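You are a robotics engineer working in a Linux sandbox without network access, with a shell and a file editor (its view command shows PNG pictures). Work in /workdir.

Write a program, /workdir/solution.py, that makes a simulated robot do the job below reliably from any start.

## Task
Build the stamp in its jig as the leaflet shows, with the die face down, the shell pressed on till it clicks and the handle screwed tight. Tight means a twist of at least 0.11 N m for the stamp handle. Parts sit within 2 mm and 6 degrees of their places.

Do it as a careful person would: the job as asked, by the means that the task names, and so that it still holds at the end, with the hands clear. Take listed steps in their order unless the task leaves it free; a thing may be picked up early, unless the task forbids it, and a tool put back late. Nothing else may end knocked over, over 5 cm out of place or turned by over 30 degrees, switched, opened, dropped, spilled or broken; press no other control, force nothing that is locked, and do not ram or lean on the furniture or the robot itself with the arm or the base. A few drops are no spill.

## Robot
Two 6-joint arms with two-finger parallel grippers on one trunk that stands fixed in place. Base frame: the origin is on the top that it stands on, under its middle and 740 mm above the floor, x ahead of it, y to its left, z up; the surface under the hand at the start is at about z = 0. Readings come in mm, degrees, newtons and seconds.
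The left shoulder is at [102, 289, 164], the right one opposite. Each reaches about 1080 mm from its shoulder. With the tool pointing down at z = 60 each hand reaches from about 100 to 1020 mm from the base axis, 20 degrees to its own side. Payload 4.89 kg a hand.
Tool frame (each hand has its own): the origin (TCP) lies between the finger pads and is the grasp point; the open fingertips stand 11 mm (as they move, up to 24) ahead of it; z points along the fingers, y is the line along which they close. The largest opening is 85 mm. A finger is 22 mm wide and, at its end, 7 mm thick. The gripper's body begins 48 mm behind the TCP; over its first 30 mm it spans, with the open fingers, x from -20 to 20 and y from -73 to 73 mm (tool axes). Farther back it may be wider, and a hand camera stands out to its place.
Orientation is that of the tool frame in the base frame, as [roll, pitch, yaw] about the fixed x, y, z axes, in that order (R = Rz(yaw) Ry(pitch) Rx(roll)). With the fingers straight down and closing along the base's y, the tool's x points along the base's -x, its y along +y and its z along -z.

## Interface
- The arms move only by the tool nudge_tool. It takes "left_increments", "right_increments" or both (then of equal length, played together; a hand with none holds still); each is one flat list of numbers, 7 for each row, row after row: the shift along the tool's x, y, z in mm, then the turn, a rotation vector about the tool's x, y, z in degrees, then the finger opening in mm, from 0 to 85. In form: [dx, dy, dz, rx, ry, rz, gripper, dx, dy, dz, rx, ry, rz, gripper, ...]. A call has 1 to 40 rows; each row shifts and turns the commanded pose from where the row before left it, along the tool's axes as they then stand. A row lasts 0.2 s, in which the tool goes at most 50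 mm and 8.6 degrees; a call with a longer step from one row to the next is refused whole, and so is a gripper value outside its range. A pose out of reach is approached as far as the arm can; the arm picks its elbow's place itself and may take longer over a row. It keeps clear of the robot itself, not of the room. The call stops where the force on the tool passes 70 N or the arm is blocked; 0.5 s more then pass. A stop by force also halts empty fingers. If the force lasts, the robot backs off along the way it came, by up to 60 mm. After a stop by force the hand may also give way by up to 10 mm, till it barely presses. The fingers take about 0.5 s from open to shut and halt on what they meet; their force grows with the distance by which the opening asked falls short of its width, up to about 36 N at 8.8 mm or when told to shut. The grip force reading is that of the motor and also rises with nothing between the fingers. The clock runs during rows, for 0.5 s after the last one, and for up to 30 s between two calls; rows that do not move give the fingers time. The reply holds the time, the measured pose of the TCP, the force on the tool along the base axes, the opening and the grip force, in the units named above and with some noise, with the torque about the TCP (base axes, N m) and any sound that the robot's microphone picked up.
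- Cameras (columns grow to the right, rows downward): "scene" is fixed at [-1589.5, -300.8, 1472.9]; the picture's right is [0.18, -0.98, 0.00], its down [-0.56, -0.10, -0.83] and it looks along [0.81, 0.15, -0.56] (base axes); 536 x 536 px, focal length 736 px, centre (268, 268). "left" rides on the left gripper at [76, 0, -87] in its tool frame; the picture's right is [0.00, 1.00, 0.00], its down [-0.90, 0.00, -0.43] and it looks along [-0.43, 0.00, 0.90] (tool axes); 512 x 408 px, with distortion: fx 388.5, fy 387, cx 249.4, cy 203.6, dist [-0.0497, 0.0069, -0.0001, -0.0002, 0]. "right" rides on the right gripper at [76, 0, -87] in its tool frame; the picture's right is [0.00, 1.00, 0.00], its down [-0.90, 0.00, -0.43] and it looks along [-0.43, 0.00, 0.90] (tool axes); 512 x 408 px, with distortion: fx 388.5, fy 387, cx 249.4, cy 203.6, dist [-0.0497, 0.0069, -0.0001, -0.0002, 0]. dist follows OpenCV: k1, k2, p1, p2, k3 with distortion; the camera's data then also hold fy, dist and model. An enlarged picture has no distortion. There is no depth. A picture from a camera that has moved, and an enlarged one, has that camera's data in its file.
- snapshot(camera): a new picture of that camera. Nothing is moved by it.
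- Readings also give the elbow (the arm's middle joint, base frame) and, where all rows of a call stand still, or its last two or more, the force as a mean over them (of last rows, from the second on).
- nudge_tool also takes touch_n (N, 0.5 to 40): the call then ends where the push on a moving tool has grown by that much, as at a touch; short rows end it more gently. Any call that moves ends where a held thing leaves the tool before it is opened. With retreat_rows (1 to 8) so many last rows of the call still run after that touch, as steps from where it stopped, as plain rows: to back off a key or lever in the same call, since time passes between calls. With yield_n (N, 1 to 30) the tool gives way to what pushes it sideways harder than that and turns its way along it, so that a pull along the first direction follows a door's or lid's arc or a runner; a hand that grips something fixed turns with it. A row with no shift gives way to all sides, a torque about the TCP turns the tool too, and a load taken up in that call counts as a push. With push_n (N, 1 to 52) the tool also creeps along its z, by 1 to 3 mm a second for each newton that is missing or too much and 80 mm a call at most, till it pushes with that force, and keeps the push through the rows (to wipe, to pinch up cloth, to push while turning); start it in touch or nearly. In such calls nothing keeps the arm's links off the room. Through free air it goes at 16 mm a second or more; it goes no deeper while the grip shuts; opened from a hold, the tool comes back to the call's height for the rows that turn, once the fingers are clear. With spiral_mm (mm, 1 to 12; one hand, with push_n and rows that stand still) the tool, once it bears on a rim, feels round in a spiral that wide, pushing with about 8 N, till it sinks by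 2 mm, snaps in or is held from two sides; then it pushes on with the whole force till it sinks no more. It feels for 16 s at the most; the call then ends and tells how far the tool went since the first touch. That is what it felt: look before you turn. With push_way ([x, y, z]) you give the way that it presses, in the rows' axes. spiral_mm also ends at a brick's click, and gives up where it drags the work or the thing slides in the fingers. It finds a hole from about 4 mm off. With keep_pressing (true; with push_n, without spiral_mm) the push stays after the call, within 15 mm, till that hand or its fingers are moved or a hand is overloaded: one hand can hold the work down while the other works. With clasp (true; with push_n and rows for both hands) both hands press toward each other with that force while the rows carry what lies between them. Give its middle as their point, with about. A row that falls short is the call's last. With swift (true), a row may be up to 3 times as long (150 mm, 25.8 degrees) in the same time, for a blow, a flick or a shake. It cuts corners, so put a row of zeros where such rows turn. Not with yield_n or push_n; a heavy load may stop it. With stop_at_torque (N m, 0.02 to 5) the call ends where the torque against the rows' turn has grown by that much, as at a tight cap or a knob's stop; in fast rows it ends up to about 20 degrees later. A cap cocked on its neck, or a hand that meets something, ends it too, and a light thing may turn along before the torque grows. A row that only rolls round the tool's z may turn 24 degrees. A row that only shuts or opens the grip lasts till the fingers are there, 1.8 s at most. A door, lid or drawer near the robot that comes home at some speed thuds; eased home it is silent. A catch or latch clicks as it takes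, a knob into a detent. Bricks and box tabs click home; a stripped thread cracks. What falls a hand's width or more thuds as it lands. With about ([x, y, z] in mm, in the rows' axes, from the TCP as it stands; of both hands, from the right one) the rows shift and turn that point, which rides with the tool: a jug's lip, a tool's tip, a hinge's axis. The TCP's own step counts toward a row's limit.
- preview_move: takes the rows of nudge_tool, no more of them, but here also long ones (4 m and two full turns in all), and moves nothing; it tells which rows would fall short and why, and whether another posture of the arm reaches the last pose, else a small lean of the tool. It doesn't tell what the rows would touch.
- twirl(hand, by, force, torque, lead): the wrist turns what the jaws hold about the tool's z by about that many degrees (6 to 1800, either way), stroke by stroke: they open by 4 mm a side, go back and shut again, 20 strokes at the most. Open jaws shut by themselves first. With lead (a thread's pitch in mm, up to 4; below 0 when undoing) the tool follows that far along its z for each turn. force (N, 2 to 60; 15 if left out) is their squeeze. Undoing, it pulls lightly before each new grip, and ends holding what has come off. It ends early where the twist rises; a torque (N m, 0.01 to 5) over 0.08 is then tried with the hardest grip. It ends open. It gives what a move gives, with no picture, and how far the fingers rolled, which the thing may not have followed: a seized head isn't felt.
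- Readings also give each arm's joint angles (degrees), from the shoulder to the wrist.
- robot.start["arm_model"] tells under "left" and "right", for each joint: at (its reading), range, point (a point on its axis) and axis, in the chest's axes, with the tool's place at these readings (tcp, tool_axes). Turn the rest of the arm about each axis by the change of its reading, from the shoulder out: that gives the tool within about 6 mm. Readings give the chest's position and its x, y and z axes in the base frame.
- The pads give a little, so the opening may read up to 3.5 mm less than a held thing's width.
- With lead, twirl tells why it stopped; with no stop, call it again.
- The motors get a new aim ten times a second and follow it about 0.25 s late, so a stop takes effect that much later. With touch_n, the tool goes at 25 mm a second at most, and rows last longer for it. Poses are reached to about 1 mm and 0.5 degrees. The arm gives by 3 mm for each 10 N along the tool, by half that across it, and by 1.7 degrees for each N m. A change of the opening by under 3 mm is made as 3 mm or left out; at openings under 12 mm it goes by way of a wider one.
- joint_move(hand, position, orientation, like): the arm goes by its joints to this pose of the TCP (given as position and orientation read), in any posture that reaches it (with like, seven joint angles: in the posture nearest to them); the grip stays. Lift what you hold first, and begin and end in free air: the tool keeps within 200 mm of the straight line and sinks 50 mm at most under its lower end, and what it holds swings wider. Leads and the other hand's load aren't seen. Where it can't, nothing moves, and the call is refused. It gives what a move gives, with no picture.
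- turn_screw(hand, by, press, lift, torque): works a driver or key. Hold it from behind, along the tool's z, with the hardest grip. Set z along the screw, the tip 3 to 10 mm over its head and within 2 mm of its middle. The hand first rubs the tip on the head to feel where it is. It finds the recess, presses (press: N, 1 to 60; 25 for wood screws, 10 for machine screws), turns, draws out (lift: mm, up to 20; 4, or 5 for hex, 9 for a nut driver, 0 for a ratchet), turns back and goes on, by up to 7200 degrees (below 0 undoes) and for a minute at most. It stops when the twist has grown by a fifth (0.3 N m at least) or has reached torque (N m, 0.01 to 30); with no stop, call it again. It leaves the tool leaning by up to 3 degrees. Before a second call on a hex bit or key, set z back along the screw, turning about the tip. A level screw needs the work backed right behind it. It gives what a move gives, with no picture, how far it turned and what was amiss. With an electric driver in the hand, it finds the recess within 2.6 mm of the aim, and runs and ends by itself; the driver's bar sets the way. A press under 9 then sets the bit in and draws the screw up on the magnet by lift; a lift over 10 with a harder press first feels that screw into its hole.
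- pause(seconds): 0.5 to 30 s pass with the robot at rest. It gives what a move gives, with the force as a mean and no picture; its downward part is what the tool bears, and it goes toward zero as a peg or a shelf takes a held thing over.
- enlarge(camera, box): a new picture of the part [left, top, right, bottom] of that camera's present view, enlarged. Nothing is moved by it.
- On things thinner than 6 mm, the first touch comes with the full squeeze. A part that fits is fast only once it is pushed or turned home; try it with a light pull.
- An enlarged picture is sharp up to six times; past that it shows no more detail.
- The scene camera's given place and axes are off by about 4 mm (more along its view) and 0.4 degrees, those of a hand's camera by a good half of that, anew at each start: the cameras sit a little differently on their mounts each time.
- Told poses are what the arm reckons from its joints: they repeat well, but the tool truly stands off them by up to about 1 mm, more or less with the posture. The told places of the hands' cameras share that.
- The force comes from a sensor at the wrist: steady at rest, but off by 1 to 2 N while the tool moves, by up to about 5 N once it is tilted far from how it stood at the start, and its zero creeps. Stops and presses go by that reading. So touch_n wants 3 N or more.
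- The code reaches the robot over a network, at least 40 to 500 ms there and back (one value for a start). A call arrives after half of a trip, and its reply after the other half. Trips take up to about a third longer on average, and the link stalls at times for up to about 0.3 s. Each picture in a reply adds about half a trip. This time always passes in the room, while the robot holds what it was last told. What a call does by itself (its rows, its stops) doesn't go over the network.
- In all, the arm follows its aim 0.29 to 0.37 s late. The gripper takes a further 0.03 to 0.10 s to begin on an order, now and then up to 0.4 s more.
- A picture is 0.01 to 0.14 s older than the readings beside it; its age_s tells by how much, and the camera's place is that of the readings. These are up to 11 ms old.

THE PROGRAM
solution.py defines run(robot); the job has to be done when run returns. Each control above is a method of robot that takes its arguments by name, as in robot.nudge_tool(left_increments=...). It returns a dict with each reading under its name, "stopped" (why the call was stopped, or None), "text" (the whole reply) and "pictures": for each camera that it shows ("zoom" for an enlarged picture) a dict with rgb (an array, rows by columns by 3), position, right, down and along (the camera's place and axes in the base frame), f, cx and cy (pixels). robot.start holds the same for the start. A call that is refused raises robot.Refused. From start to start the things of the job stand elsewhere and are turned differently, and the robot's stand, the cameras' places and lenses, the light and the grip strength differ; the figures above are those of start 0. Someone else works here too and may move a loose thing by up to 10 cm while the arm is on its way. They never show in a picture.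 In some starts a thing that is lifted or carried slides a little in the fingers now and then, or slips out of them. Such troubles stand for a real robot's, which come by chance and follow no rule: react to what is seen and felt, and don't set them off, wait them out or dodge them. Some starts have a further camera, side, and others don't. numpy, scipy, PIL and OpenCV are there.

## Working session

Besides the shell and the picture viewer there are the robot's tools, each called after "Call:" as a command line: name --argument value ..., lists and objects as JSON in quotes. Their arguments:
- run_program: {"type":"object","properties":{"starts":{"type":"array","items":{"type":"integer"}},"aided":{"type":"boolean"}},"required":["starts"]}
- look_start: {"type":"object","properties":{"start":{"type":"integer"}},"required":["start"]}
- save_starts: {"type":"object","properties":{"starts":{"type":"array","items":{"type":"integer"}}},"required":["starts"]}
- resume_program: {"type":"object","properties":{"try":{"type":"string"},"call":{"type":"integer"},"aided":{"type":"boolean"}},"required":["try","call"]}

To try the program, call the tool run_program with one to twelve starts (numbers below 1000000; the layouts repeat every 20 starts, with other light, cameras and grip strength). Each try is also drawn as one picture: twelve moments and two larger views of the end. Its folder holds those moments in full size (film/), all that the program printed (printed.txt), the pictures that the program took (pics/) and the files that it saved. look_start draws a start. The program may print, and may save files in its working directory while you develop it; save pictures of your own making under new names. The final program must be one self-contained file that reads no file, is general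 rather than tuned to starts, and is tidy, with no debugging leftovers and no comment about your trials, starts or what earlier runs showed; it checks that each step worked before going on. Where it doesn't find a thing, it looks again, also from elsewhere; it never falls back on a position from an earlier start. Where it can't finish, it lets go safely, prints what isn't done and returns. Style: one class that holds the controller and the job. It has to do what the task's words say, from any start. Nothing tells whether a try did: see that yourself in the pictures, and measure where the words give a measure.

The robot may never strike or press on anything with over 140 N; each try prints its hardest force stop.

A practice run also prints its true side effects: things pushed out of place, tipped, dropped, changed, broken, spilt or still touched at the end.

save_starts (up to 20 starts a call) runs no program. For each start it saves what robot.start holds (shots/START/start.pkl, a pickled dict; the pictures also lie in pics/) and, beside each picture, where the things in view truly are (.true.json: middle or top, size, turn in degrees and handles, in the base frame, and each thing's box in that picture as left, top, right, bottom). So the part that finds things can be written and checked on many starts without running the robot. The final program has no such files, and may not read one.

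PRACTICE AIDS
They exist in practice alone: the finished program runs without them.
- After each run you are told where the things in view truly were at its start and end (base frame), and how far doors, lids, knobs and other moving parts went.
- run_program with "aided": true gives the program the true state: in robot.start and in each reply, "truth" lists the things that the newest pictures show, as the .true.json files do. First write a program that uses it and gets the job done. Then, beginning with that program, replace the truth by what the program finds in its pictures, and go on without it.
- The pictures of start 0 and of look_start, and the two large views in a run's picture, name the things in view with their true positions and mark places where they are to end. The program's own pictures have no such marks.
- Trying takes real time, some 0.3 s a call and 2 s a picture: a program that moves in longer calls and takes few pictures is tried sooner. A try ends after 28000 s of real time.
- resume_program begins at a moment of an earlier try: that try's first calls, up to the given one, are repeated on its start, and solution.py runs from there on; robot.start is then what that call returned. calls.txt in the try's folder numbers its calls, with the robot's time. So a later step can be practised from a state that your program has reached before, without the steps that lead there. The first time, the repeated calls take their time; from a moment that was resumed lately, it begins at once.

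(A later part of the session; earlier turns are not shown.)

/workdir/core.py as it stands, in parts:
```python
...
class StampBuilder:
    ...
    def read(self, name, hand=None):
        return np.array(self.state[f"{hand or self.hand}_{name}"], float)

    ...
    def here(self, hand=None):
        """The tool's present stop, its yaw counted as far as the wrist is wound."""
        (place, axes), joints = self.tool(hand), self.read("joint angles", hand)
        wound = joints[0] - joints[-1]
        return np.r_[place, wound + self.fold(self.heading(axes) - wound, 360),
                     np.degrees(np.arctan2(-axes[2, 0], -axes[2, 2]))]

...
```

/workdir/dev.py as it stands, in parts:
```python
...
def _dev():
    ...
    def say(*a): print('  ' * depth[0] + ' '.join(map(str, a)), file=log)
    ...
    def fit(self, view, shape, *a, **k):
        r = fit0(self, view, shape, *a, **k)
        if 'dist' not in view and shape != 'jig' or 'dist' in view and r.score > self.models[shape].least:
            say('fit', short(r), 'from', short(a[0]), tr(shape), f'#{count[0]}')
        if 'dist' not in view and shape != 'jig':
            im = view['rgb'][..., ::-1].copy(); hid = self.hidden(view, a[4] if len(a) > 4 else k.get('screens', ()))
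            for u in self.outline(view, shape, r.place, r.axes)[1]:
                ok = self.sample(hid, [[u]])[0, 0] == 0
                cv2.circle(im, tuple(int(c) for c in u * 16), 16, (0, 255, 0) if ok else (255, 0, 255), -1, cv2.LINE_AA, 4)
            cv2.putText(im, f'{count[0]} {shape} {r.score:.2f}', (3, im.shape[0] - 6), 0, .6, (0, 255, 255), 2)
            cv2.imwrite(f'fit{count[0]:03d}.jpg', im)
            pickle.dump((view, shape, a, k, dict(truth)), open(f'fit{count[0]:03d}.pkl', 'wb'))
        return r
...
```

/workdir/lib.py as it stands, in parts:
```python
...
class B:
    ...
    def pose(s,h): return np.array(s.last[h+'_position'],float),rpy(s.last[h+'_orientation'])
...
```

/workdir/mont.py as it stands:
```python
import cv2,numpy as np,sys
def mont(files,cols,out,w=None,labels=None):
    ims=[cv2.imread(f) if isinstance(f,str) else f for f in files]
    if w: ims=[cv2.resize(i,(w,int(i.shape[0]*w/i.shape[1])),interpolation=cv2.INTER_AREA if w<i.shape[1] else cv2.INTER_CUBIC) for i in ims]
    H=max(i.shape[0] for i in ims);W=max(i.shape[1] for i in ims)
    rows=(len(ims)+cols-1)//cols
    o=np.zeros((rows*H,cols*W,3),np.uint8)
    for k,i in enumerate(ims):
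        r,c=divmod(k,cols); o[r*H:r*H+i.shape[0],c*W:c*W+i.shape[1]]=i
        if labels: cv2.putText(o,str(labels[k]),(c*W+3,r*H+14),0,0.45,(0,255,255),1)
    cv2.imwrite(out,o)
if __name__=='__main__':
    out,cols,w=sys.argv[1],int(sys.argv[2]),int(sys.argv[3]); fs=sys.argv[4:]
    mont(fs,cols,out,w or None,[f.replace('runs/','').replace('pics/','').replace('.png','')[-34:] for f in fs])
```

View /workdir/pics/m1.png

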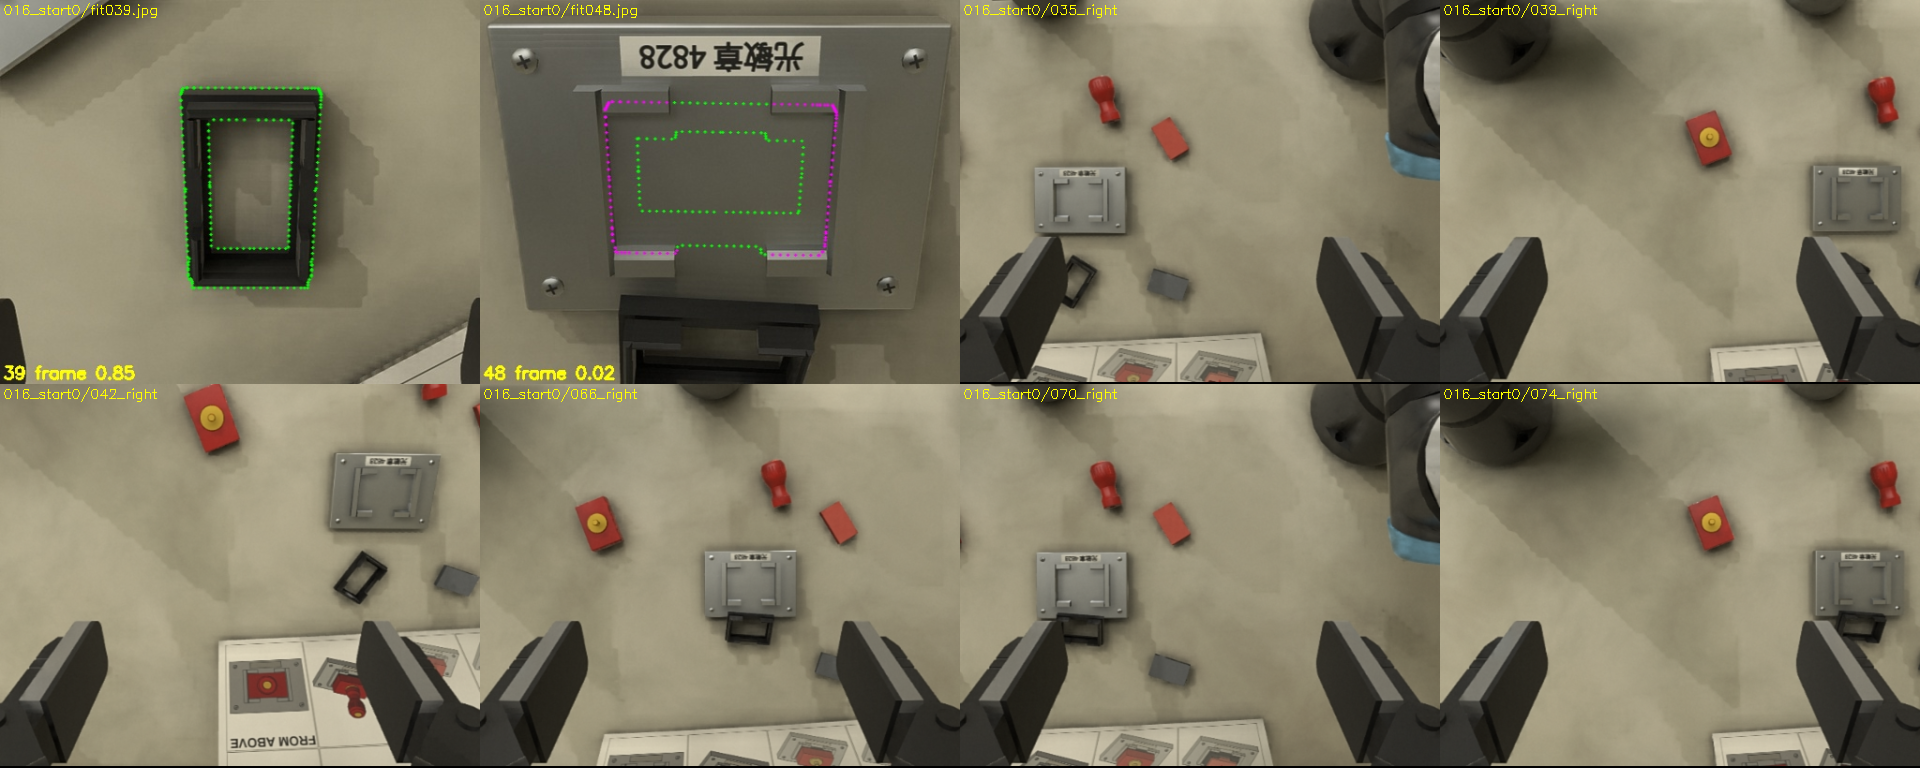

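```bash
cd /workdir && sed -i 's/wound = joints\[0\] - joints\[-1\]/wound = SIDE[hand or self.hand] * (joints[-1] - joints[0])/' core.py && cat core.py dev.py > solution.py
cat > sm.sh <<'E'
#!/bin/bash
# summary of dev logs
for d in "$@"; do echo "== $d"; grep -E "^ *(! |<steady|<seated -> False|<probe|<look_at -> None|cpu|swing_to\((left|right),(-30|120)|calibrate|<seize -> False|lay_out|stand_handle|rescue|turn_over)" $d/log.txt | grep -v "changed by as much" | sed -e 's/^ *//' -e 's/the commanded pose.*one//' -e 's/nudge_tool //' | cut -c1-150; done
E
chmod +x sm.sh
```

```text
(no output)
```

Call:
run_program --starts '[1,2,3,4]' --aided true

```text
start 1: the program ran to its end; ended at 645 s after 396 calls; force stops 0; side effects: none; picture: runs/017_start1/film.png
truly, at the start (base frame, mm): stamp frame middle [431.0, 134.0, 8.0], turned -94.0 degrees; stamp die middle [114.0, 65.0, 5.0], turned -149.0 degrees; ink felt middle [346.0, 136.0, 5.0], turned -87.0 degrees; stamp shell middle [273.0, -138.0, 14.0], turned -166.0 degrees; stamp handle middle [463.0, 25.0, 14.0], turned -35.0 degrees; pack of photo paper middle [662.0, 557.0, 39.0], turned -93.0 degrees; pack of photo paper middle [660.0, 560.0, 13.0], turned -86.0 degrees; leaflet middle [630.0, 107.0, 133.0], turned -88.0 degrees
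truly, at the end (base frame, mm): stamp frame middle [340.0, -5.0, 23.0], turned -90.0 degrees; stamp die middle [113.0, 64.0, 5.0], turned -149.0 degrees; ink felt middle [304.0, 34.0, 19.0], turned -89.0 degrees; stamp shell middle [273.0, -138.0, 14.0], turned -166.0 degrees; stamp handle middle [463.0, 25.0, 14.0], turned -35.0 degrees; leaflet middle [630.0, 107.0, 133.0], turned -88.0 degrees
Not done: felt, shell, handle (the felt would not go into its place).

start 2: the program ran to its end; ended at 899 s after 536 calls; force stops 0; side effects: none; picture: runs/017_start2/film.png
truly, at the start (base frame, mm): stamp frame middle [364.0, -183.0, 8.0], turned -37.0 degrees; stamp die middle [219.0, 137.0, 5.0], turned -94.0 degrees; ink felt middle [295.0, 175.0, 5.0], turned 61.0 degrees; stamp shell middle [206.0, 12.0, 14.0], turned -12.0 degrees; stamp handle middle [223.0, -155.0, 14.0], turned 115.0 degrees; leaflet middle [635.0, -72.0, 133.0], turned -86.0 degrees; box of label rolls middle [700.0, -550.0, 31.0], turned -97.0 degrees; pack of photo paper middle [662.0, 557.0, 39.0], turned -93.0 degrees
truly, at the end (base frame, mm): stamp frame middle [341.0, 0.0, 20.0], turned -90.0 degrees; stamp die middle [340.0, 0.0, 17.0], turned -90.0 degrees; ink felt middle [340.0, -1.0, 27.0], turned 90.0 degrees; stamp shell middle [341.0, 0.0, 33.0], turned -90.0 degrees; stamp handle middle [197.0, 94.0, 28.0], turned -79.0 degrees
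Not done: handle (the handle would not go onto the stud).

start 3: the program ran to its end; ended at 717 s after 363 calls; force stops 0; side effects: none; picture: runs/017_start3/film.png
truly, at the start (base frame, mm): stamp frame middle [211.0, -190.0, 8.0], turned 18.0 degrees; stamp die middle [274.0, 231.0, 5.0], turned 75.0 degrees; ink felt middle [354.0, -150.0, 5.0], turned -32.0 degrees; stamp shell middle [45.0, -110.0, 14.0], turned -151.0 degrees; stamp handle middle [72.0, -261.0, 14.0], turned -84.0 degrees; leaflet middle [544.0, -32.0, 133.0], turned -88.0 degrees; box of label rolls middle [600.0, -600.0, 31.0], turned -97.0 degrees
truly, at the end (base frame, mm): stamp frame middle [240.0, -50.0, 20.0], turned 91.0 degrees; stamp shell middle [240.0, -50.0, 33.0], turned -89.0 degrees; stamp handle middle [240.0, -50.0, 66.0], turned 109.0 degrees; leaflet middle [544.0, -32.0, 133.0], turned -88.0 degrees
Not done: handle (the handle did not screw down tight).

start 4: the program ran to its end; ended at 556 s after 247 calls; force stops 0; side effects: none; picture: runs/017_start4/film.png
truly, at the start (base frame, mm): stamp frame middle [230.0, 94.0, 8.0], turned 131.0 degrees; stamp die middle [418.0, -46.0, 5.0], turned -133.0 degrees; ink felt middle [202.0, 210.0, 5.0], turned -12.0 degrees; stamp shell middle [222.0, -88.0, 14.0], turned -59.0 degrees; stamp handle middle [322.0, -245.0, 14.0], turned 172.0 degrees; leaflet middle [626.0, 32.0, 133.0], turned -86.0 degrees
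truly, at the end (base frame, mm): stamp frame middle [340.0, 50.0, 20.0], turned 91.0 degrees; stamp die middle [340.0, 49.0, 17.0], turned -89.0 degrees; ink felt middle [340.0, 50.0, 27.0], turned -89.0 degrees; stamp shell middle [340.0, 50.0, 33.0], turned -89.0 degrees; stamp handle middle [340.0, 50.0, 66.0], turned 90.0 degrees; leaflet middle [626.0, 32.0, 133.0], turned -86.0 degrees
Not done: handle (the handle did not screw down tight).
```

```bash
cd /workdir; cat > lg.sh <<'E'
#!/bin/bash
# compact log: lg.sh RUN
grep -vE "swing_to|^ *(search|<search|settle\(|steady\(|look_at|<look_at|choose_grip|seize\(|probe\(|pick\(|<pick|<insert|<let_go|set_down|<install)" $1/log.txt | grep -vE "^ {6}fit .*seen" | sed -e 's/stopped in row \([0-9]*\) ([a-z]* hand): the force on the tool changed.*now li[a-z ]*\([^[]*\)/touch /' -e 's/^ *//' -e 's/shape=//g' -e 's/nudge_tool //' | cut -c1-${2:-170}
E
chmod +x lg.sh; sed -i 's/| grep -vE "^ {6}fit .\*seen" //' lg.sh; python - <<'E'
s=open('dev.py').read()
s=s.replace("""        if 'dist' not in view and shape != 'jig' or 'dist' in view and r.score > self.models[shape].least:
            say('fit',""","""        if 'dist' not in view and shape != 'jig' or 'dist' in view and r.score > self.models[shape].least:
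            say('spot' if 'dist' in view else 'fit',""")
open('dev.py','w').write(s)
E
sed -i 's/(search|<search|/(spot|search|<search|/' lg.sh
./lg.sh runs/017_start4 | tail -n +12 | grep -v "^fit.*seen=[01].*from \[[0-9]*,[-0-9]*,0\]"
```

```text
<choose_grip -> <yaw=-49.26 turn=0 width=38 opening=54 tips=2.5 cost=-18.59> @[340.6,50.9,110.3,0,-0.1] w=85.1
fit <frame place=[230.04,94.91,0] score=0.9 seen=1 yaw=130.85> from [230.08,93.78,0] true [230.0, 94.0, 8.0] y131.0 t0 #39
<seize -> True @[229.7,95.2,25.7,-49.2,-0.3] w=38.1
insert(frame,<yaw=-49.15 turn=0 width=38 opening=54 tips=2.5 cost=-18.59>) t=80.6 #42
<settle -> True @[340.5,51.2,63.9,-90,0.1] w=38.1
fit <frame place=[340.5,50.25,38.2] score=0.86 seen=0.83 yaw=90> from [340.5,50.58,38.2] true [340.0, 50.0, 46.0] y90.0 t1 #46
<steady -> True @[340.5,51.2,63.9,-90,0.1] w=38.1
! #47 stopped in row 16 (right hand): the force on the tool changed by as much as was asked; the commanded pose now   [340.8, 50.9, 38.0] F [-0.6, 0.3, 1.4] w 38.1  
let_go() t=92.6 #48
seated(frame) t=92.6 #48
fit <frame place=[340.75,49.86,12] score=0.92 seen=0.45 yaw=89.92> from [340.37,50.31,12] true [341.0, 50.0, 20.0] y90.0 t0 #51
! #53 stopped in row 13 (right hand): the force on the tool changed by as much as was asked; the commanded pose now   [340.7, 50.5, 50.2] F [-0.8, -0.9, 1.3] w 45.9  
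<probe -> 28.79 @[340.7,50.5,50.2,-0.2,0] w=45.9
<seated -> True @[340.7,50.5,50.2,-0.2,0] w=45.9
install(die) t=102.8 #53
<choose_grip -> <yaw=-42.36 turn=90 width=48 opening=64 tips=4.3 cost=-18.65> @[340.9,49.4,110,-0.2,-0] w=45.9
fit <die place=[418.32,-46.19,0] score=0.97 seen=1 yaw=47.06> from [418.06,-46.85,0] true [418.0, -46.0, 5.0] y-133.0 t0 #58
<seize -> True @[418.6,-46.2,25.9,-43.2,0.4] w=47.9
insert(die,<yaw=-42.94 turn=90 width=48 opening=64 tips=4.3 cost=-18.65>) t=115.0 #61
<settle -> True @[341.2,50.1,63.9,-0.2,0.1] w=47.9
fit <die place=[340.69,50.24,38] score=0.7 seen=0.61 yaw=89.8> from [340.85,50.24,38] true [341.0, 50.0, 43.0] y-91.0 t1 #66
<steady -> True @[341.2,50.1,63.9,-0.2,0.1] w=47.9
let_go() t=127.2 #68
seated(die) t=127.2 #68
! #72 stopped in row 15 (right hand): the force on the tool changed by as much as was asked; the commanded pose now   [340.6, 50.3, 46.7] F [-0.9, 0.0, 1.7] w 23.5  
<probe -> 23.02 @[340.6,50.3,46.7,-0.2,0.1] w=23.5
<seated -> True @[340.6,50.3,46.7,-0.2,0.1] w=23.5
install(felt) t=135.5 #72
<choose_grip -> <yaw=78.01 turn=90 width=48 opening=64 tips=3.5 cost=-18.35> @[340.2,50.2,110,0.2,-0.3] w=23.5
fit <felt place=[201.49,210.52,0] score=0.97 seen=1 yaw=167.84> from [201.64,209.99,0] true [202.0, 210.0, 5.0] y-12.0 t0 #77
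<seize -> True @[201.9,210.6,24.9,77.9,0.3] w=44.0
insert(felt,<yaw=77.84 turn=90 width=48 opening=64 tips=3.5 cost=-18.35>) t=149.7 #80
<settle -> True @[341,49.6,62.8,0.3,-0.2] w=44.0
fit <felt place=[340.81,49.6,37.9] score=0.87 seen=0.58 yaw=90.3> from [340.62,49.6,37.9] true [341.0, 50.0, 43.0] y-90.0 t0 #87
<steady -> True @[341,49.6,62.8,0.3,-0.2] w=44.0
let_go() t=165.9 #89
seated(felt) t=165.9 #89
fit <felt place=[341.08,50.36,22] score=0.74 seen=0.79 yaw=89.76> from [340.37,50.31,22] true [341.0, 50.0, 27.0] y-90.0 t0 #92
! #94 stopped in row 11 (right hand): the force on the tool changed by as much as was asked; the commanded pose now   [340.8, 50.0, 55.4] F [-0.8, -0.5, 2.3] w 24.4  
<probe -> 31.72 @[340.8,50,55.4,-0.2,-0] w=24.4
<seated -> True @[340.8,50,55.4,-0.2,-0] w=24.4
install(shell) t=173.6 #94
<choose_grip -> <yaw=30.64 turn=90 width=60 opening=76 tips=5 cost=-18.74> @[340.4,50,110.5,-0.2,-0] w=24.4
fit <shell place=[221.91,-87.59,0] score=0.94 seen=1 yaw=120.91> from [221.14,-89.41,0] true [222.0, -88.0, 14.0] y-59.0 t0 #99
<seize -> True @[221.8,-86.9,24.3,30.8,-0] w=59.6
insert(shell,<yaw=30.91 turn=90 width=60 opening=76 tips=5 cost=-18.74>) t=185.6 #102
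<settle -> True @[341.2,49.8,62.3,0.1,-0.2] w=59.6
fit <shell place=[339.94,49.76,38.01] score=0.62 seen=0.78 yaw=90.1> from [340.86,49.76,38] true [341.0, 50.0, 50.0] y-90.0 t1 #106
<steady -> True @[341.2,49.8,62.3,0.1,-0.2] w=59.6
! #107 stopped in row 11 (right hand): the force on the tool changed by as much as was asked; the commanded pose now   [341.3, 50.2, 46.5] F [0.1, -0.2, 1.8] w 59.6  
let_go() t=194.9 #107
! #110 stopped in row 10 (right hand): the force on the tool changed by as much as was asked; the commanded pose now   [222.6, -86.2, 25.8] F [-0.1, -0.2, 0.9] w 59.6  
<set_down -> None @[222.6,-86.2,25.8,30.7,0.1] w=78.7
seated(shell) t=204.1 #111
fit <shell place=[338.61,49.73,20.2] score=0.07 seen=0.54 yaw=88.38> from [340.37,50.31,20.2] true [222.0, -87.0, 14.0] y-59.0 t0 #114
<seated -> False @[340.6,49.7,99.4,-0.1,-0.1] w=85.1
<choose_grip -> <yaw=30.05 turn=90 width=60 opening=76 tips=5 cost=-18.75> @[340.8,49.5,110,-0.3,0.1] w=85.1
fit <shell place=[222.33,-86.4,0] score=0.94 seen=1 yaw=120.56> from [220.88,-88.47,0] true [222.0, -87.0, 14.0] y-59.0 t0 #130
<seize -> True @[222.2,-86.5,23.6,30.8,-0.1] w=59.6
insert(shell,<yaw=30.56 turn=90 width=60 opening=76 tips=5 cost=-18.75>) t=237.9 #133
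<settle -> True @[340.8,49.6,61.5,-0.1,-0] w=59.6
fit <shell place=[340.76,49.52,37.9] score=0.66 seen=0.77 yaw=89.9> from [341,49.52,37.9] true [341.0, 50.0, 51.0] y-90.0 t0 #140
<steady -> True @[340.8,49.6,61.5,-0.1,-0] w=59.6
! #141 stopped in row 11 (right hand): the force on the tool changed by as much as was asked; the commanded pose now   [340.9, 50.4, 44.1] F [-1.1, 0.2, 1.1] w 59.6  
let_go() t=253.9 #142
seated(shell) t=253.9 #142
fit <shell place=[340.93,50.04,20.2] score=0.96 seen=0.65 yaw=89.87> from [340.37,50.31,20.2] true [341.0, 50.0, 34.0] y-90.0 t0 #145
! #147 stopped in row 7 (right hand): the force on the tool changed by as much as was asked; the commanded pose now l  [340.7, 50.5, 61.5] F [-0.3, 0.0, 1.3] w 30.5  
<probe -> 38.22 @[340.7,50.5,61.5,0,-0] w=30.5
<seated -> True @[340.7,50.5,61.5,0,-0] w=30.5
click() t=260.7 #147
! #152 None snap [340.7, 52.2, 59.7] F [-5.3, -1.1, 23.0] w 30.8  
seated(shell) t=271.9 #153
fit <shell place=[340.1,50.62,20.2] score=0.98 seen=0.55 yaw=89.93> from [340.37,50.31,20.2] true [341.0, 50.0, 33.0] y-90.0 t0 #156
! #158 stopped in row 8 (right hand): the force on the tool changed by as much as was asked; the commanded pose now l  [340.4, 50.8, 60.4] F [0.0, 0.6, 1.7] w 30.5  
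<probe -> 37.12 @[340.4,50.8,60.4,0,-0] w=30.5
<seated -> True @[340.4,50.8,60.4,0,-0] w=30.5
<click -> None @[340.4,50.8,60.4,0,-0] w=30.5
stand_handle(103.6) t=282.1 #161
fit <lying handle place=[326.13,-258.88,0] score=0.8 seen=1 yaw=-76.04> from [325.32,-259.71,0] true [322.0, -245.0, 14.0] y172.0 t85 #163
<seize -> True @[327.8,-265.7,29.4,103.78,25] w=29.1
! #169 None  [299.0, -188.6, 86.4] F [-0.8, -0.5, 2.4] w 29.7  SHORT 9.1, 145.4, 68.7, -55.8] right_elbow: [-137.9, -421.0, 539.9] right hand out of reach, approached as 
! #171 stopped in row 9 (right hand): the force on the tool changed by as much as was asked; the commanded pose now l  [200.6, 79.9, 54.4] F [-1.7, -0.5, 4.7] w 29.7  
<set_down -> None @[200.5,79.9,54.4,-90,-60.1] w=48.4
<stand_handle -> None @[200.8,79,125.6,-0.3,-0.2] w=60.5
set_on_stud() t=321.4 #175
<choose_grip -> <yaw=0 turn=0 width=30 opening=46 tips=35 cost=-19> @[339.9,51.3,109.9,0.3,0.2] w=60.5
fit <standing handle place=[195.21,96.82,0] score=0.16 seen=1 yaw=7.18> from [200.5,93.77,0] true [209.0, 84.0, 14.0] y-166.0 t85 #179
<set_on_stud -> False @[200.8,94.3,108.3,-0.3,-0.3] w=85.1
stand_handle(82.63) t=340.1 #189
fit <lying handle place=[207.36,69.71,0] score=0.88 seen=1 yaw=-97.73> from [206.73,68.6,0] true [209.0, 84.0, 14.0] y-166.0 t85 #191
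<seize -> True @[206.7,63.3,29.6,82.42,25] w=29.1
! #199 stopped in row 10 (right hand): the force on the tool changed by as much as was asked; the commanded pose now   [199.8, 79.9, 51.8] F [-1.9, -0.8, 6.0] w 29.1  
<set_down -> None @[199.8,79.9,51.8,-89.93,-60.2] w=47.9
<stand_handle -> None @[200.1,80.2,125.5,-0.1,-0.1] w=59.9
set_on_stud() t=377.1 #203
<choose_grip -> <yaw=0 turn=0 width=30 opening=46 tips=35 cost=-19> @[340.4,51,110.3,-0.1,-0.2] w=59.9
fit <standing handle place=[199.93,93.17,0] score=0.77 seen=1 yaw=-2.89> from [199.82,93.78,0] true [200.0, 93.0, 28.0] y80.0 t0 #207
<seize -> True @[200.1,93.5,58,0.2,0.2] w=29.1
<settle -> True @[340.2,50.8,110.1,0.2,0.1] w=29.1
fit <standing handle place=[341.38,50.8,52.1] score=0.5 seen=0.64 yaw=0.2> from [339.93,50.8,52.1] true [340.0, 51.0, 80.0] y80.0 t0 #215
<steady -> False @[340.2,50.8,110.1,0.2,0.1] w=29.1
let_go() t=395.6 #215
! #217 stopped in row 10 (right hand): the force on the tool changed by as much as was asked; the commanded pose now   [200.5, 94.3, 57.9] F [-0.1, 0.3, 1.6] w 29.1  
<set_down -> None @[200.5,94.4,57.9,0.2,0.1] w=47.9
<set_on_stud -> False @[200.5,94.4,57.9,0.2,0.1] w=47.9
set_on_stud() t=416.9 #227
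<choose_grip -> <yaw=0 turn=0 width=30 opening=46 tips=35 cost=-19> @[340,50.2,109.8,0.1,-0.1] w=85.1
fit <standing handle place=[200.69,94.44,0] score=0.77 seen=1 yaw=8.95> from [199.17,93.76,0] true [201.0, 94.0, 28.0] y80.0 t0 #231
<seize -> True @[200.6,94.3,58,-0.4,0.4] w=29.1
<settle -> True @[340.2,50.7,110.5,-0.1,-0] w=29.1
fit <standing handle place=[340.68,50.19,52.5] score=0.51 seen=0.65 yaw=-0.1> from [339.88,50.19,52.5] true [340.0, 50.0, 80.0] y80.0 t1 #240
<steady -> True @[340.2,50.7,110.5,-0.1,-0] w=29.1
! #241 stopped in row 7 (right hand): the force on the tool changed by as much as was asked; the commanded pose now l  [340.5, 50.8, 101.6] F [0.2, 0.5, 1.1] w 29.1  
<set_on_stud -> True @[340.5,50.8,101.6,-0.1,0.1] w=29.1
screw() t=439.4 #241
! twirl #243 None  [340.3, 50.3, 99.5] F [0.4, 0.1, 0.7] w 44.5 1010.0 
! twirl #244 it has come off its thread and is still held  [340.4, 50.3, 98.4] F [0.4, 0.2, 1.2] w 29.1 431.0 
let_go() t=553.5 #246
cpu 24.52214454 {'right': array([340.36969413,  50.31468572,  89.80108486])}
```

```bash
cd /workdir && sed -i 's/the force on the tool changed.\*now li\[a-z \]\*/the force on the tool changed/' lg.sh && f(){ ./lg.sh $1 | grep -v "^fit.*seen=[01].*from \[[0-9]*,[-0-9]*,0\]" | grep -vE "^(<settle|<seated -> True|let_go|seated\(|<steady -> True)"; }; f runs/017_start1 | sed -n '8,75p'; echo; f runs/017_start2 | grep -A200 -m1 "<click" | head -50; f runs/017_start3 | grep -A200 -m1 "<click"
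```

```text
fit <frame place=[339.79,0.06,38.4] score=0.85 seen=0.82 yaw=89.9> from [339.79,-0.2,38.4] true [340.0, 0.0, 46.0] y-90.0 t0 #55
! #56 touch [340.3, 0.2, 37.4] F [0.3, 0.0, 1.1] w 38.0  
fit <frame place=[339.95,0.06,12] score=0.91 seen=0.48 yaw=89.99> from [340.04,-0.14,12] true [340.0, 0.0, 20.0] y-90.0 t0 #60
! #62 touch [340.3, 0.4, 49.3] F [0.4, -1.0, 1.9] w 46.0  
<probe -> 27.89 @[340.3,0.4,49.3,-0.2,-0.3] w=46.0
install(die) t=114.2 #62
<choose_grip -> <yaw=-59.1 turn=90 width=48 opening=64 tips=4.3 cost=-18.51> @[339.7,0.2,110.1,0.3,0.2] w=46.0
fit <die place=[113.36,64.66,0] score=0.96 seen=1 yaw=31.16> from [113.25,64.23,0] true [114.0, 65.0, 5.0] y-149.0 t0 #67
<seize -> True @[113,65,25.8,-58.8,0.1] w=48.0
insert(die,<yaw=-58.84 turn=90 width=48 opening=64 tips=4.3 cost=-18.51>) t=126.9 #70
! #71 stopped in row 6 (right hand): the held thing left the tool; the commanded pose is now the measured one  [113.0, 64.8, 63.3] F [0.4, -0.3, -0.3] w 38.0  
<probe -> 18.32 @[339.7,0,42,-0.1,0.2] w=23.5
<seated -> False @[339.7,0,42,-0.1,0.2] w=23.5
<choose_grip -> <yaw=-59.01 turn=90 width=48 opening=64 tips=4.3 cost=-18.51> @[340,-0.7,110.1,0,-0] w=85.2
fit <die place=[113.07,64.02,0] score=0.97 seen=1 yaw=30.58> from [112.44,63.33,0] true [113.0, 64.0, 5.0] y-149.0 t0 #98
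<seize -> True @[113.4,64.2,25.5,-59.4,-0] w=48.0
insert(die,<yaw=-59.42 turn=90 width=48 opening=64 tips=4.3 cost=-18.51>) t=180.3 #101
fit <die place=[339.75,0.14,38.6] score=0.64 seen=0.61 yaw=89.9> from [339.5,0.14,38.6] true [340.0, 0.0, 44.0] y-90.0 t1 #105
! #106 touch [340.1, 0.1, 54.8] F [0.6, 0.0, 1.9] w 48.0  
! #109 touch [113.2, 63.9, 25.4] F [0.2, -0.5, 1.1] w 48.0  
<set_down -> None @[113.2,63.9,25.4,-59.1,0.1] w=66.0
! #114 touch [340.6, 0.5, 46.1] F [0.7, -0.6, 0.6] w 24.0  
<probe -> 22.42 @[340.6,0.5,46.1,0.2,0.1] w=24.0
install(felt) t=208.9 #114
<choose_grip -> <yaw=2.68 turn=90 width=48 opening=64 tips=3.5 cost=-18.98> @[339.4,-0.2,109.9,0.2,0.1] w=24.0
fit <felt place=[346.25,136.03,0] score=0.97 seen=1 yaw=92.65> from [345.66,135.64,0] true [346.0, 136.0, 5.0] y-87.0 t0 #119
<seize -> True @[346.1,136.5,24.5,2.5,-0.3] w=44.0
insert(felt,<yaw=2.65 turn=90 width=48 opening=64 tips=3.5 cost=-18.98>) t=220.7 #122
fit <felt place=[339.74,0.06,38.1] score=0.83 seen=0.6 yaw=89.9> from [339.8,0.06,38.1] true [340.0, 0.0, 43.0] y-90.0 t0 #128
! #129 touch [339.8, 0.7, 53.1] F [0.6, -0.1, 1.1] w 44.0  
! #132 touch [346.3, 137.3, 24.8] F [0.6, -0.2, 0.9] w 44.0  
<set_down -> None @[346.2,137.3,24.7,2.3,-0.3] w=66.5
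fit <felt place=[336.96,-3.38,22] score=0.05 seen=0.62 yaw=90.96> from [340.04,-0.14,22] true [346.0, 137.0, 5.0] y-88.0 t0 #136
<seated -> False @[340.2,-0.2,99.3,0.3,0.1] w=85.2
<choose_grip -> <yaw=2.57 turn=90 width=48 opening=64 tips=3.5 cost=-18.98> @[339.7,-0.9,109.7,0,-0.1] w=85.2
fit <felt place=[346.21,137.17,0] score=0.97 seen=1 yaw=92.31> from [345.65,136.12,0] true [346.0, 137.0, 5.0] y-88.0 t0 #158
<seize -> True @[346,137.2,25.2,2.4,-0.3] w=44.0
insert(felt,<yaw=2.31 turn=90 width=48 opening=64 tips=3.5 cost=-18.98>) t=282.1 #161
fit <felt place=[340.19,0.29,38] score=0.82 seen=0.58 yaw=89.9> from [340.03,0.29,38] true [340.0, 0.0, 42.0] y-90.0 t1 #171
! #172 touch [340.0, 0.3, 53.4] F [0.4, -0.6, 1.1] w 44.0  
! #175 touch [345.9, 137.5, 25.4] F [0.6, -0.9, 0.5] w 44.0  
<set_down -> None @[345.9,137.5,25.4,2.4,-0.1] w=66.5
fit <felt place=[338.12,-3.89,22] score=0.07 seen=0.62 yaw=90.2> from [340.04,-0.14,22] true [346.0, 137.0, 5.0] y-88.0 t0 #179
<seated -> False @[340,0.6,99.8,0.2,0.2] w=85.2
<choose_grip -> <yaw=2.26 turn=90 width=48 opening=64 tips=3.5 cost=-18.98> @[339.6,-0.1,110.4,0.1,-0.2] w=85.2
fit <felt place=[346,137.47,0] score=0.97 seen=1 yaw=92.31> from [345.96,136.57,0] true [346.0, 137.0, 5.0] y-88.0 t0 #201
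<seize -> True @[346.3,137.3,24.9,2.1,-0] w=44.0
insert(felt,<yaw=2.31 turn=90 width=48 opening=64 tips=3.5 cost=-18.98>) t=350.7 #204
fit <felt place=[340.28,0.19,38.5] score=0.84 seen=0.58 yaw=89.5> from [340.11,0.19,38.5] true [340.0, 0.0, 43.0] y-90.0 t0 #208
! #209 touch [340.7, 0.3, 53.3] F [0.7, 0.0, 1.0] w 44.0  
! #212 touch [346.5, 137.6, 25.0] F [-0.1, -0.7, 0.6] w 44.0  
<set_down -> None @[346.5,137.6,25,2,0.1] w=66.5
fit <felt place=[339.42,-3.63,22] score=0.09 seen=0.61 yaw=90.13> from [340.04,-0.14,22] true [346.0, 137.0, 5.0] y-88.0 t0 #216
<seated -> False @[340.3,0.3,99.9,0.1,-0] w=85.2
<choose_grip -> <yaw=2.18 turn=90 width=48 opening=64 tips=3.5 cost=-18.98> @[340.1,0.4,110.2,0.1,-0.1] w=85.2
fit <felt place=[346.23,137.63,0] score=0.97 seen=1 yaw=91.92> from [346.23,136.59,0] true [346.0, 137.0, 5.0] y-88.0 t0 #238
<seize -> False @[346.6,137.4,24.2,2.2,0.1] w=66.5
<choose_grip -> <yaw=2.22 turn=90 width=48 opening=64 tips=3.5 cost=-18.98> @[339.6,-0.2,109.9,0.1,-0] w=85.2
fit <felt place=[255.94,96.92,0] score=0.97 seen=1 yaw=92.3> from [255.65,96.08,0] true [256.0, 97.0, 5.0] y-88.0 t0 #264
<seize -> True @[256.5,97.6,24.4,2.6,0.2] w=44.5
insert(felt,<yaw=2.3 turn=90 width=48 opening=64 tips=3.5 cost=-18.98>) t=449.1 #267
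fit <felt place=[340.08,0.1,37.9] score=0.81 seen=0.62 yaw=90.2> from [340.18,0.1,37.9] true [340.0, 0.0, 42.0] y-90.0 t0 #274
! #275 touch [340.7, 0.6, 52.6] F [0.3, 0.0, 0.8] w 44.5  
! #278 touch [256.9, 97.8, 24.4] F [0.3, -0.4, 0.0] w 44.5  
<set_down -> None @[256.9,97.8,24.4,2.6,0.3] w=66.5
fit <felt place=[336.95,-3.35,22] score=0.06 seen=0.62 yaw=91.44> from [340.04,-0.14,22] true [256.0, 98.0, 5.0] y-87.0 t0 #282
<seated -> False @[340.4,0.6,99.9,-0.1,-0.2] w=85.2
<choose_grip -> <yaw=2.34 turn=90 width=48 opening=64 tips=3.5 cost=-18.98> @[341.1,-1.2,110.5,0.1,0.3] w=85.2

<click -> None @[340.7,0.4,60.3,-0.2,0.3] w=29.6
lay_out_handle() t=283.3 #169
<choose_grip -> <yaw=47.07 turn=0 width=30 opening=46 tips=7 cost=-18.61> @[340.4,0.3,110,0.3,0.3] w=29.6
fit <lying handle place=[213.73,-165.03,0] score=0.87 seen=1 yaw=-133.47> from [212.28,-165.47,0] true [223.0, -155.0, 14.0] y115.0 t85 #173
<seize -> True @[213.8,-165.1,29.8,46.3,-0] w=29.2
! #180 touch [200.3, 79.9, 29.9] F [-0.2, -0.4, 0.5] w 29.2  
<set_down -> None @[200.3,79.9,29.9,-89.8,-0.2] w=48.0
<lay_out_handle -> None @[200.3,79.9,29.9,-89.8,-0.2] w=48.0
stand_handle(-90) t=312.9 #184
<seize -> True @[200.4,87,30.5,-89.14,25] w=29.2
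! #194 touch [199.5, 79.7, 51.8] F [-0.7, -0.3, -0.4] w 29.2  
<set_down -> None @[199.5,79.7,51.8,-90.12,-60.1] w=48.4
<stand_handle -> None @[200.2,80.2,125.1,0,-0] w=60.4
set_on_stud() t=344.9 #198
<choose_grip -> <yaw=0 turn=0 width=30 opening=46 tips=35 cost=-19> @[341.2,0.5,109.4,-0,-0] w=60.4
fit <standing handle place=[199.46,93.97,0] score=0.75 seen=1 yaw=8.81> from [199.57,93.57,0] true [199.0, 93.0, 28.0] y-80.0 t0 #202
<seize -> True @[199.5,93.6,57.6,0,-0] w=29.2
fit <standing handle place=[342.65,0.21,52.2] score=0.49 seen=0.65 yaw=0.3> from [340.96,0.2,52.2] true [340.0, -1.0, 80.0] y-79.0 t0 #211
<steady -> False @[341,0.2,109.8,0.3,-0] w=29.2
! #213 touch [199.7, 93.7, 57.6] F [-0.5, -0.2, 0.0] w 29.2  
<set_down -> None @[199.7,93.7,57.5,-0.2,-0.3] w=48.0
<set_on_stud -> False @[199.7,93.7,57.5,-0.2,-0.3] w=48.0
set_on_stud() t=384.9 #223
<choose_grip -> <yaw=0 turn=0 width=30 opening=46 tips=35 cost=-19> @[340.4,0.3,109.5,0,-0] w=84.8
fit <standing handle place=[199.66,93.29,0] score=0.73 seen=1 yaw=-5.98> from [198.56,92.37,0] true [199.0, 93.0, 28.0] y-80.0 t0 #227
<seize -> True @[199.7,93.4,58.8,0,-0] w=29.2
fit <standing handle place=[341.78,-0,51.8] score=0.48 seen=0.63 yaw=0> from [340.66,-0,51.8] true [339.0, -1.0, 80.0] y-80.0 t0 #234
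<steady -> False @[340.7,-0,110.6,0,-0] w=29.2
! #236 touch [200.0, 93.5, 58.7] F [-0.9, 0.1, 0.2] w 29.2  
<set_down -> None @[200,93.5,58.7,0,-0] w=48.4
<set_on_stud -> False @[200,93.5,58.7,0,-0] w=48.4
set_on_stud() t=422.8 #246
<choose_grip -> <yaw=0 turn=0 width=30 opening=46 tips=35 cost=-19> @[340.9,-0.7,110.2,0.3,-0.1] w=85.2
fit <standing handle place=[199.66,93.59,0] score=0.75 seen=1 yaw=8.72> from [198.31,92.84,0] true [199.0, 93.0, 28.0] y-80.0 t0 #250
<seize -> True @[199.5,94,58.1,0.3,-0] w=29.2
fit <standing handle place=[341.97,0.71,52.4] score=0.47 seen=0.65 yaw=0.3> from [340.56,0.71,52.4] true [340.0, 0.0, 81.0] y-80.0 t1 #258
<steady -> False @[340.4,0.4,110.5,0.3,-0] w=29.2
! #260 touch [199.1, 94.4, 58.2] F [-0.9, 0.3, 0.2] w 29.2  
<set_down -> None @[199.1,94.4,58.2,0.3,-0] w=48.0
<set_on_stud -> False @[199.1,94.4,58.2,0.3,-0] w=48.0
set_on_stud() t=461.8 #270
<choose_grip -> <yaw=0 turn=0 width=30 opening=46 tips=35 cost=-19> @[340.9,0.2,109.5,0,0.1] w=85.2
fit <standing handle place=[199.18,94.33,0] score=0.76 seen=1 yaw=-3.51> from [197.86,93.37,0] true [199.0, 94.0, 28.0] y-80.0 t0 #274
<seize -> True @[199.2,93.7,58.5,0,-0.4] w=29.2
fit <standing handle place=[342.4,-0.1,51.91] score=0.5 seen=0.63 yaw=0.1> from [340.99,-0.11,51.9] true [340.0, -1.0, 80.0] y-79.0 t1 #284
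<steady -> False @[340.4,0.2,110.4,0.1,0.2] w=29.2
! #286 touch [198.1, 93.7, 58.4] F [-0.4, -0.1, 0.3] w 29.2  
<set_down -> None @[198.1,93.7,58.3,0.1,-0.6] w=48.0
<set_on_stud -> False @[198.1,93.7,58.3,0.1,-0.6] w=48.0
set_on_stud() t=503.9 #296
<click -> None @[240.4,-50.5,60,0.1,-0.1] w=30.0
lay_out_handle() t=253.4 #152
calibrate() t=271.7 #161
<calibrate -> None @[240.7,-50.4,100.2,-180,0.1] w=85.2
<choose_grip -> <yaw=27.78 turn=0 width=30 opening=46 tips=7 cost=-18.77> @[240.6,-50.2,109.6,-0.4,0.4] w=85.2
fit <lying handle place=[85.7,-253.72,0] score=0.85 seen=1 yaw=27.63> from [85.26,-253.64,0] true [72.0, -261.0, 14.0] y-84.0 t85 #175
<seize -> True @[86.1,-253.7,30.1,27.7,-0] w=29.3
! #182 touch [140.7, -80.3, 30.1] F [0.3, -0.1, 0.8] w 29.3  
<set_down -> None @[140.7,-80.3,30,-89.9,0] w=48.0
<lay_out_handle -> None @[140.7,-80.3,30,-89.9,0] w=48.0
stand_handle(90) t=324.2 #186
fit <lying handle place=[140.81,-79.41,0] score=0.83 seen=1 yaw=-89.85> from [140.53,-80,0] true [141.0, -65.0, 14.0] y159.0 t85 #188
<seize -> True @[140.6,-86.9,29.5,89.97,24.9] w=29.3
! #196 touch [140.4, -79.0, 51.7] F [-2.2, -0.1, -1.3] w 29.3  
<set_down -> None @[140.4,-79,51.6,90.29,-60.3] w=48.5
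<stand_handle -> None @[140.2,-79.6,125.3,0,-0.1] w=60.5
set_on_stud() t=360.2 #200
<choose_grip -> <yaw=0 turn=0 width=30 opening=46 tips=35 cost=-19> @[240.6,-50,109.5,-0,-0.1] w=60.5
fit <standing handle place=[140.35,-92.83,0] score=0.8 seen=1 yaw=8.8> from [140.48,-92.9,0] true [140.0, -93.0, 28.0] y101.0 t0 #204
<seize -> True @[140.8,-93.1,58.5,0,0.4] w=29.3
fit <standing handle place=[241.43,-50.4,52.2] score=0.51 seen=0.61 yaw=-0.1> from [240.24,-50.4,52.2] true [241.0, -50.0, 80.0] y101.0 t0 #211
<steady -> False @[241.1,-50.3,110.7,-0.1,-0] w=29.3
! #213 touch [140.6, -93.5, 58.7] F [-0.1, 0.4, 0.4] w 29.3  
<set_down -> None @[140.6,-93.5,58.6,0,0.2] w=48.0
<set_on_stud -> False @[140.6,-93.5,58.6,0,0.2] w=48.0
set_on_stud() t=396.2 #223
<choose_grip -> <yaw=0 turn=0 width=30 opening=46 tips=35 cost=-19> @[240.7,-50.5,110,0,-0] w=85.2
fit <standing handle place=[140.17,-93.48,0] score=0.79 seen=1 yaw=-9.52> from [139.66,-94.64,0] true [140.0, -93.0, 28.0] y101.0 t0 #227
<seize -> True @[140.3,-93.2,57.9,0,0.1] w=29.3
fit <standing handle place=[241.34,-50.2,52.6] score=0.5 seen=0.61 yaw=0> from [240.27,-50.2,52.6] true [240.0, -50.0, 81.0] y101.0 t0 #234
<steady -> False @[240.5,-50.1,110.5,0,-0] w=29.3
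! #236 touch [141.4, -93.3, 57.8] F [-0.1, 0.7, 0.6] w 29.3  
<set_down -> None @[141.4,-93.3,57.8,0,-0] w=48.0
<set_on_stud -> False @[141.4,-93.3,57.8,0,-0] w=48.0
set_on_stud() t=432.8 #246
<choose_grip -> <yaw=0 turn=0 width=30 opening=46 tips=35 cost=-19> @[240.5,-49.4,109.1,-0.3,0.2] w=85.2
fit <standing handle place=[141.26,-93.45,0] score=0.78 seen=1 yaw=0.22> from [140.2,-94.8,0] true [141.0, -93.0, 28.0] y101.0 t0 #250
<seize -> True @[141.6,-93.3,58.2,0.1,0.2] w=29.3
fit <standing handle place=[241.14,-50.2,52.3] score=0.44 seen=0.62 yaw=0.2> from [240.45,-50.2,52.3] true [240.0, -50.0, 80.0] y101.0 t1 #257
<steady -> False @[241,-50.3,110.5,0.2,-0] w=29.3
! #259 touch [141.5, -93.6, 58.3] F [-0.4, 0.4, 0.4] w 29.3  
<set_down -> None @[141.5,-93.6,58.3,0.2,-0] w=48.5
<set_on_stud -> False @[141.5,-93.6,58.3,0.2,-0] w=48.5
set_on_stud() t=469.4 #269
<choose_grip -> <yaw=0 turn=0 width=30 opening=46 tips=35 cost=-19> @[240.6,-48.8,109,-0.3,-0] w=85.2
fit <standing handle place=[140.74,-93.42,0] score=0.79 seen=1 yaw=-11.27> from [140.15,-94.66,0] true [141.0, -93.0, 28.0] y101.0 t0 #273
<seize -> True @[140.8,-93.6,59,0.1,0.3] w=29.3
fit <standing handle place=[241.58,-50.31,51.9] score=0.46 seen=0.63 yaw=-0.1> from [240.23,-50.31,51.91] true [240.0, -50.0, 80.0] y101.0 t1 #282
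<steady -> False @[240.8,-49.9,110.9,-0.1,-0.2] w=29.3
! #284 touch [140.9, -93.9, 58.8] F [0.0, -0.1, 0.8] w 29.3  
<set_down -> None @[140.9,-93.9,58.7,-0.1,0] w=48.5
<set_on_stud -> False @[140.9,-93.9,58.7,-0.1,0] w=48.5
set_on_stud() t=508.7 #294
<choose_grip -> <yaw=0 turn=0 width=30 opening=46 tips=35 cost=-19> @[240,-50.5,110.1,0.3,-0] w=85.2
fit <standing handle place=[140.8,-93.28,0] score=0.79 seen=1 yaw=-8.39> from [140.3,-94.17,0] true [141.0, -94.0, 28.0] y101.0 t0 #298
<seize -> True @[141,-93.5,58.4,-0.1,0.3] w=29.3
fit <standing handle place=[241.22,-50.1,51.7] score=0.51 seen=0.62 yaw=-0.1> from [240.19,-50.1,51.7] true [240.0, -50.0, 80.0] y101.0 t0 #305
<steady -> False @[240.9,-50.2,110.1,-0.1,-0.2] w=29.3
! #307 touch [140.6, -93.7, 58.5] F [0.3, 0.1, 0.8] w 29.3  
<set_down -> None @[140.6,-93.7,58.4,-0.1,0.4] w=48.0
<set_on_stud -> False @[140.6,-93.7,58.4,-0.1,0.4] w=48.0
set_on_stud() t=546.4 #317
<choose_grip -> <yaw=0 turn=0 width=30 opening=46 tips=35 cost=-19> @[239.8,-49.8,110.3,-0.4,0.1] w=85.2
fit <standing handle place=[140.94,-94.19,0] score=0.79 seen=1 yaw=-7.39> from [140.2,-95.16,0] true [141.0, -94.0, 28.0] y101.0 t0 #321
<seize -> True @[141,-94.7,59.1,0.1,-0.2] w=29.5
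fit <standing handle place=[241.84,-50.1,52.1] score=0.46 seen=0.63 yaw=0.1> from [240.76,-50.1,52.1] true [240.0, -50.0, 80.0] y101.0 t0 #332
<steady -> False @[240.4,-50,111.2,0.1,0.2] w=29.5
! #334 touch [141.0, -94.7, 59.0] F [0.1, 0.0, 0.5] w 29.5  
<set_down -> None @[141,-94.7,59,0.2,-0.1] w=48.5
<set_on_stud -> False @[141,-94.7,59,0.2,-0.1] w=48.5
set_on_stud() t=589.0 #344
<choose_grip -> <yaw=0 turn=0 width=30 opening=46 tips=35 cost=-19> @[241.1,-50.6,109.9,-0.1,0.2] w=85.2
fit <standing handle place=[141.17,-94.64,0] score=0.78 seen=1 yaw=0.43> from [140.2,-95.63,0] true [141.0, -95.0, 28.0] y101.0 t0 #348
<seize -> True @[140.5,-94.7,58.7,0,-0] w=29.3
fit <standing handle place=[240.85,-50.3,51.8] score=0.51 seen=0.62 yaw=-0.2> from [240.47,-50.3,51.8] true [240.0, -50.0, 80.0] y101.0 t0 #356
! #357 touch [240.2, -50.6, 101.8] F [0.0, 0.3, 0.7] w 29.3  
<set_on_stud -> True @[240.2,-50.6,101.8,-0.2,-0] w=29.3
screw() t=609.3 #357
! twirl #359 None  [240.5, -50.6, 100.4] F [0.1, 0.4, -0.1] w 43.9 1100.0 
! twirl #360 it has come off its thread and is still held  [240.4, -50.5, 100.0] F [0.3, -0.2, 0.3] w 29.5 303.0 
cpu 41.534047405 {'right': array([240.12338014, -50.10786599,  89.97487857]), 'left': array([240.3223962 , -50.13901683,  89.79580814])}
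```

```bash
cd /workdir && python mont.py pics/m1.png 6 325 $(ls runs/017_start1/fit*.jpg | head -12) $(ls runs/017_start4/fit*.jpg | tail -12) $(ls runs/017_start2/fit*.jpg | tail -6)
```

```text
(no output)
```

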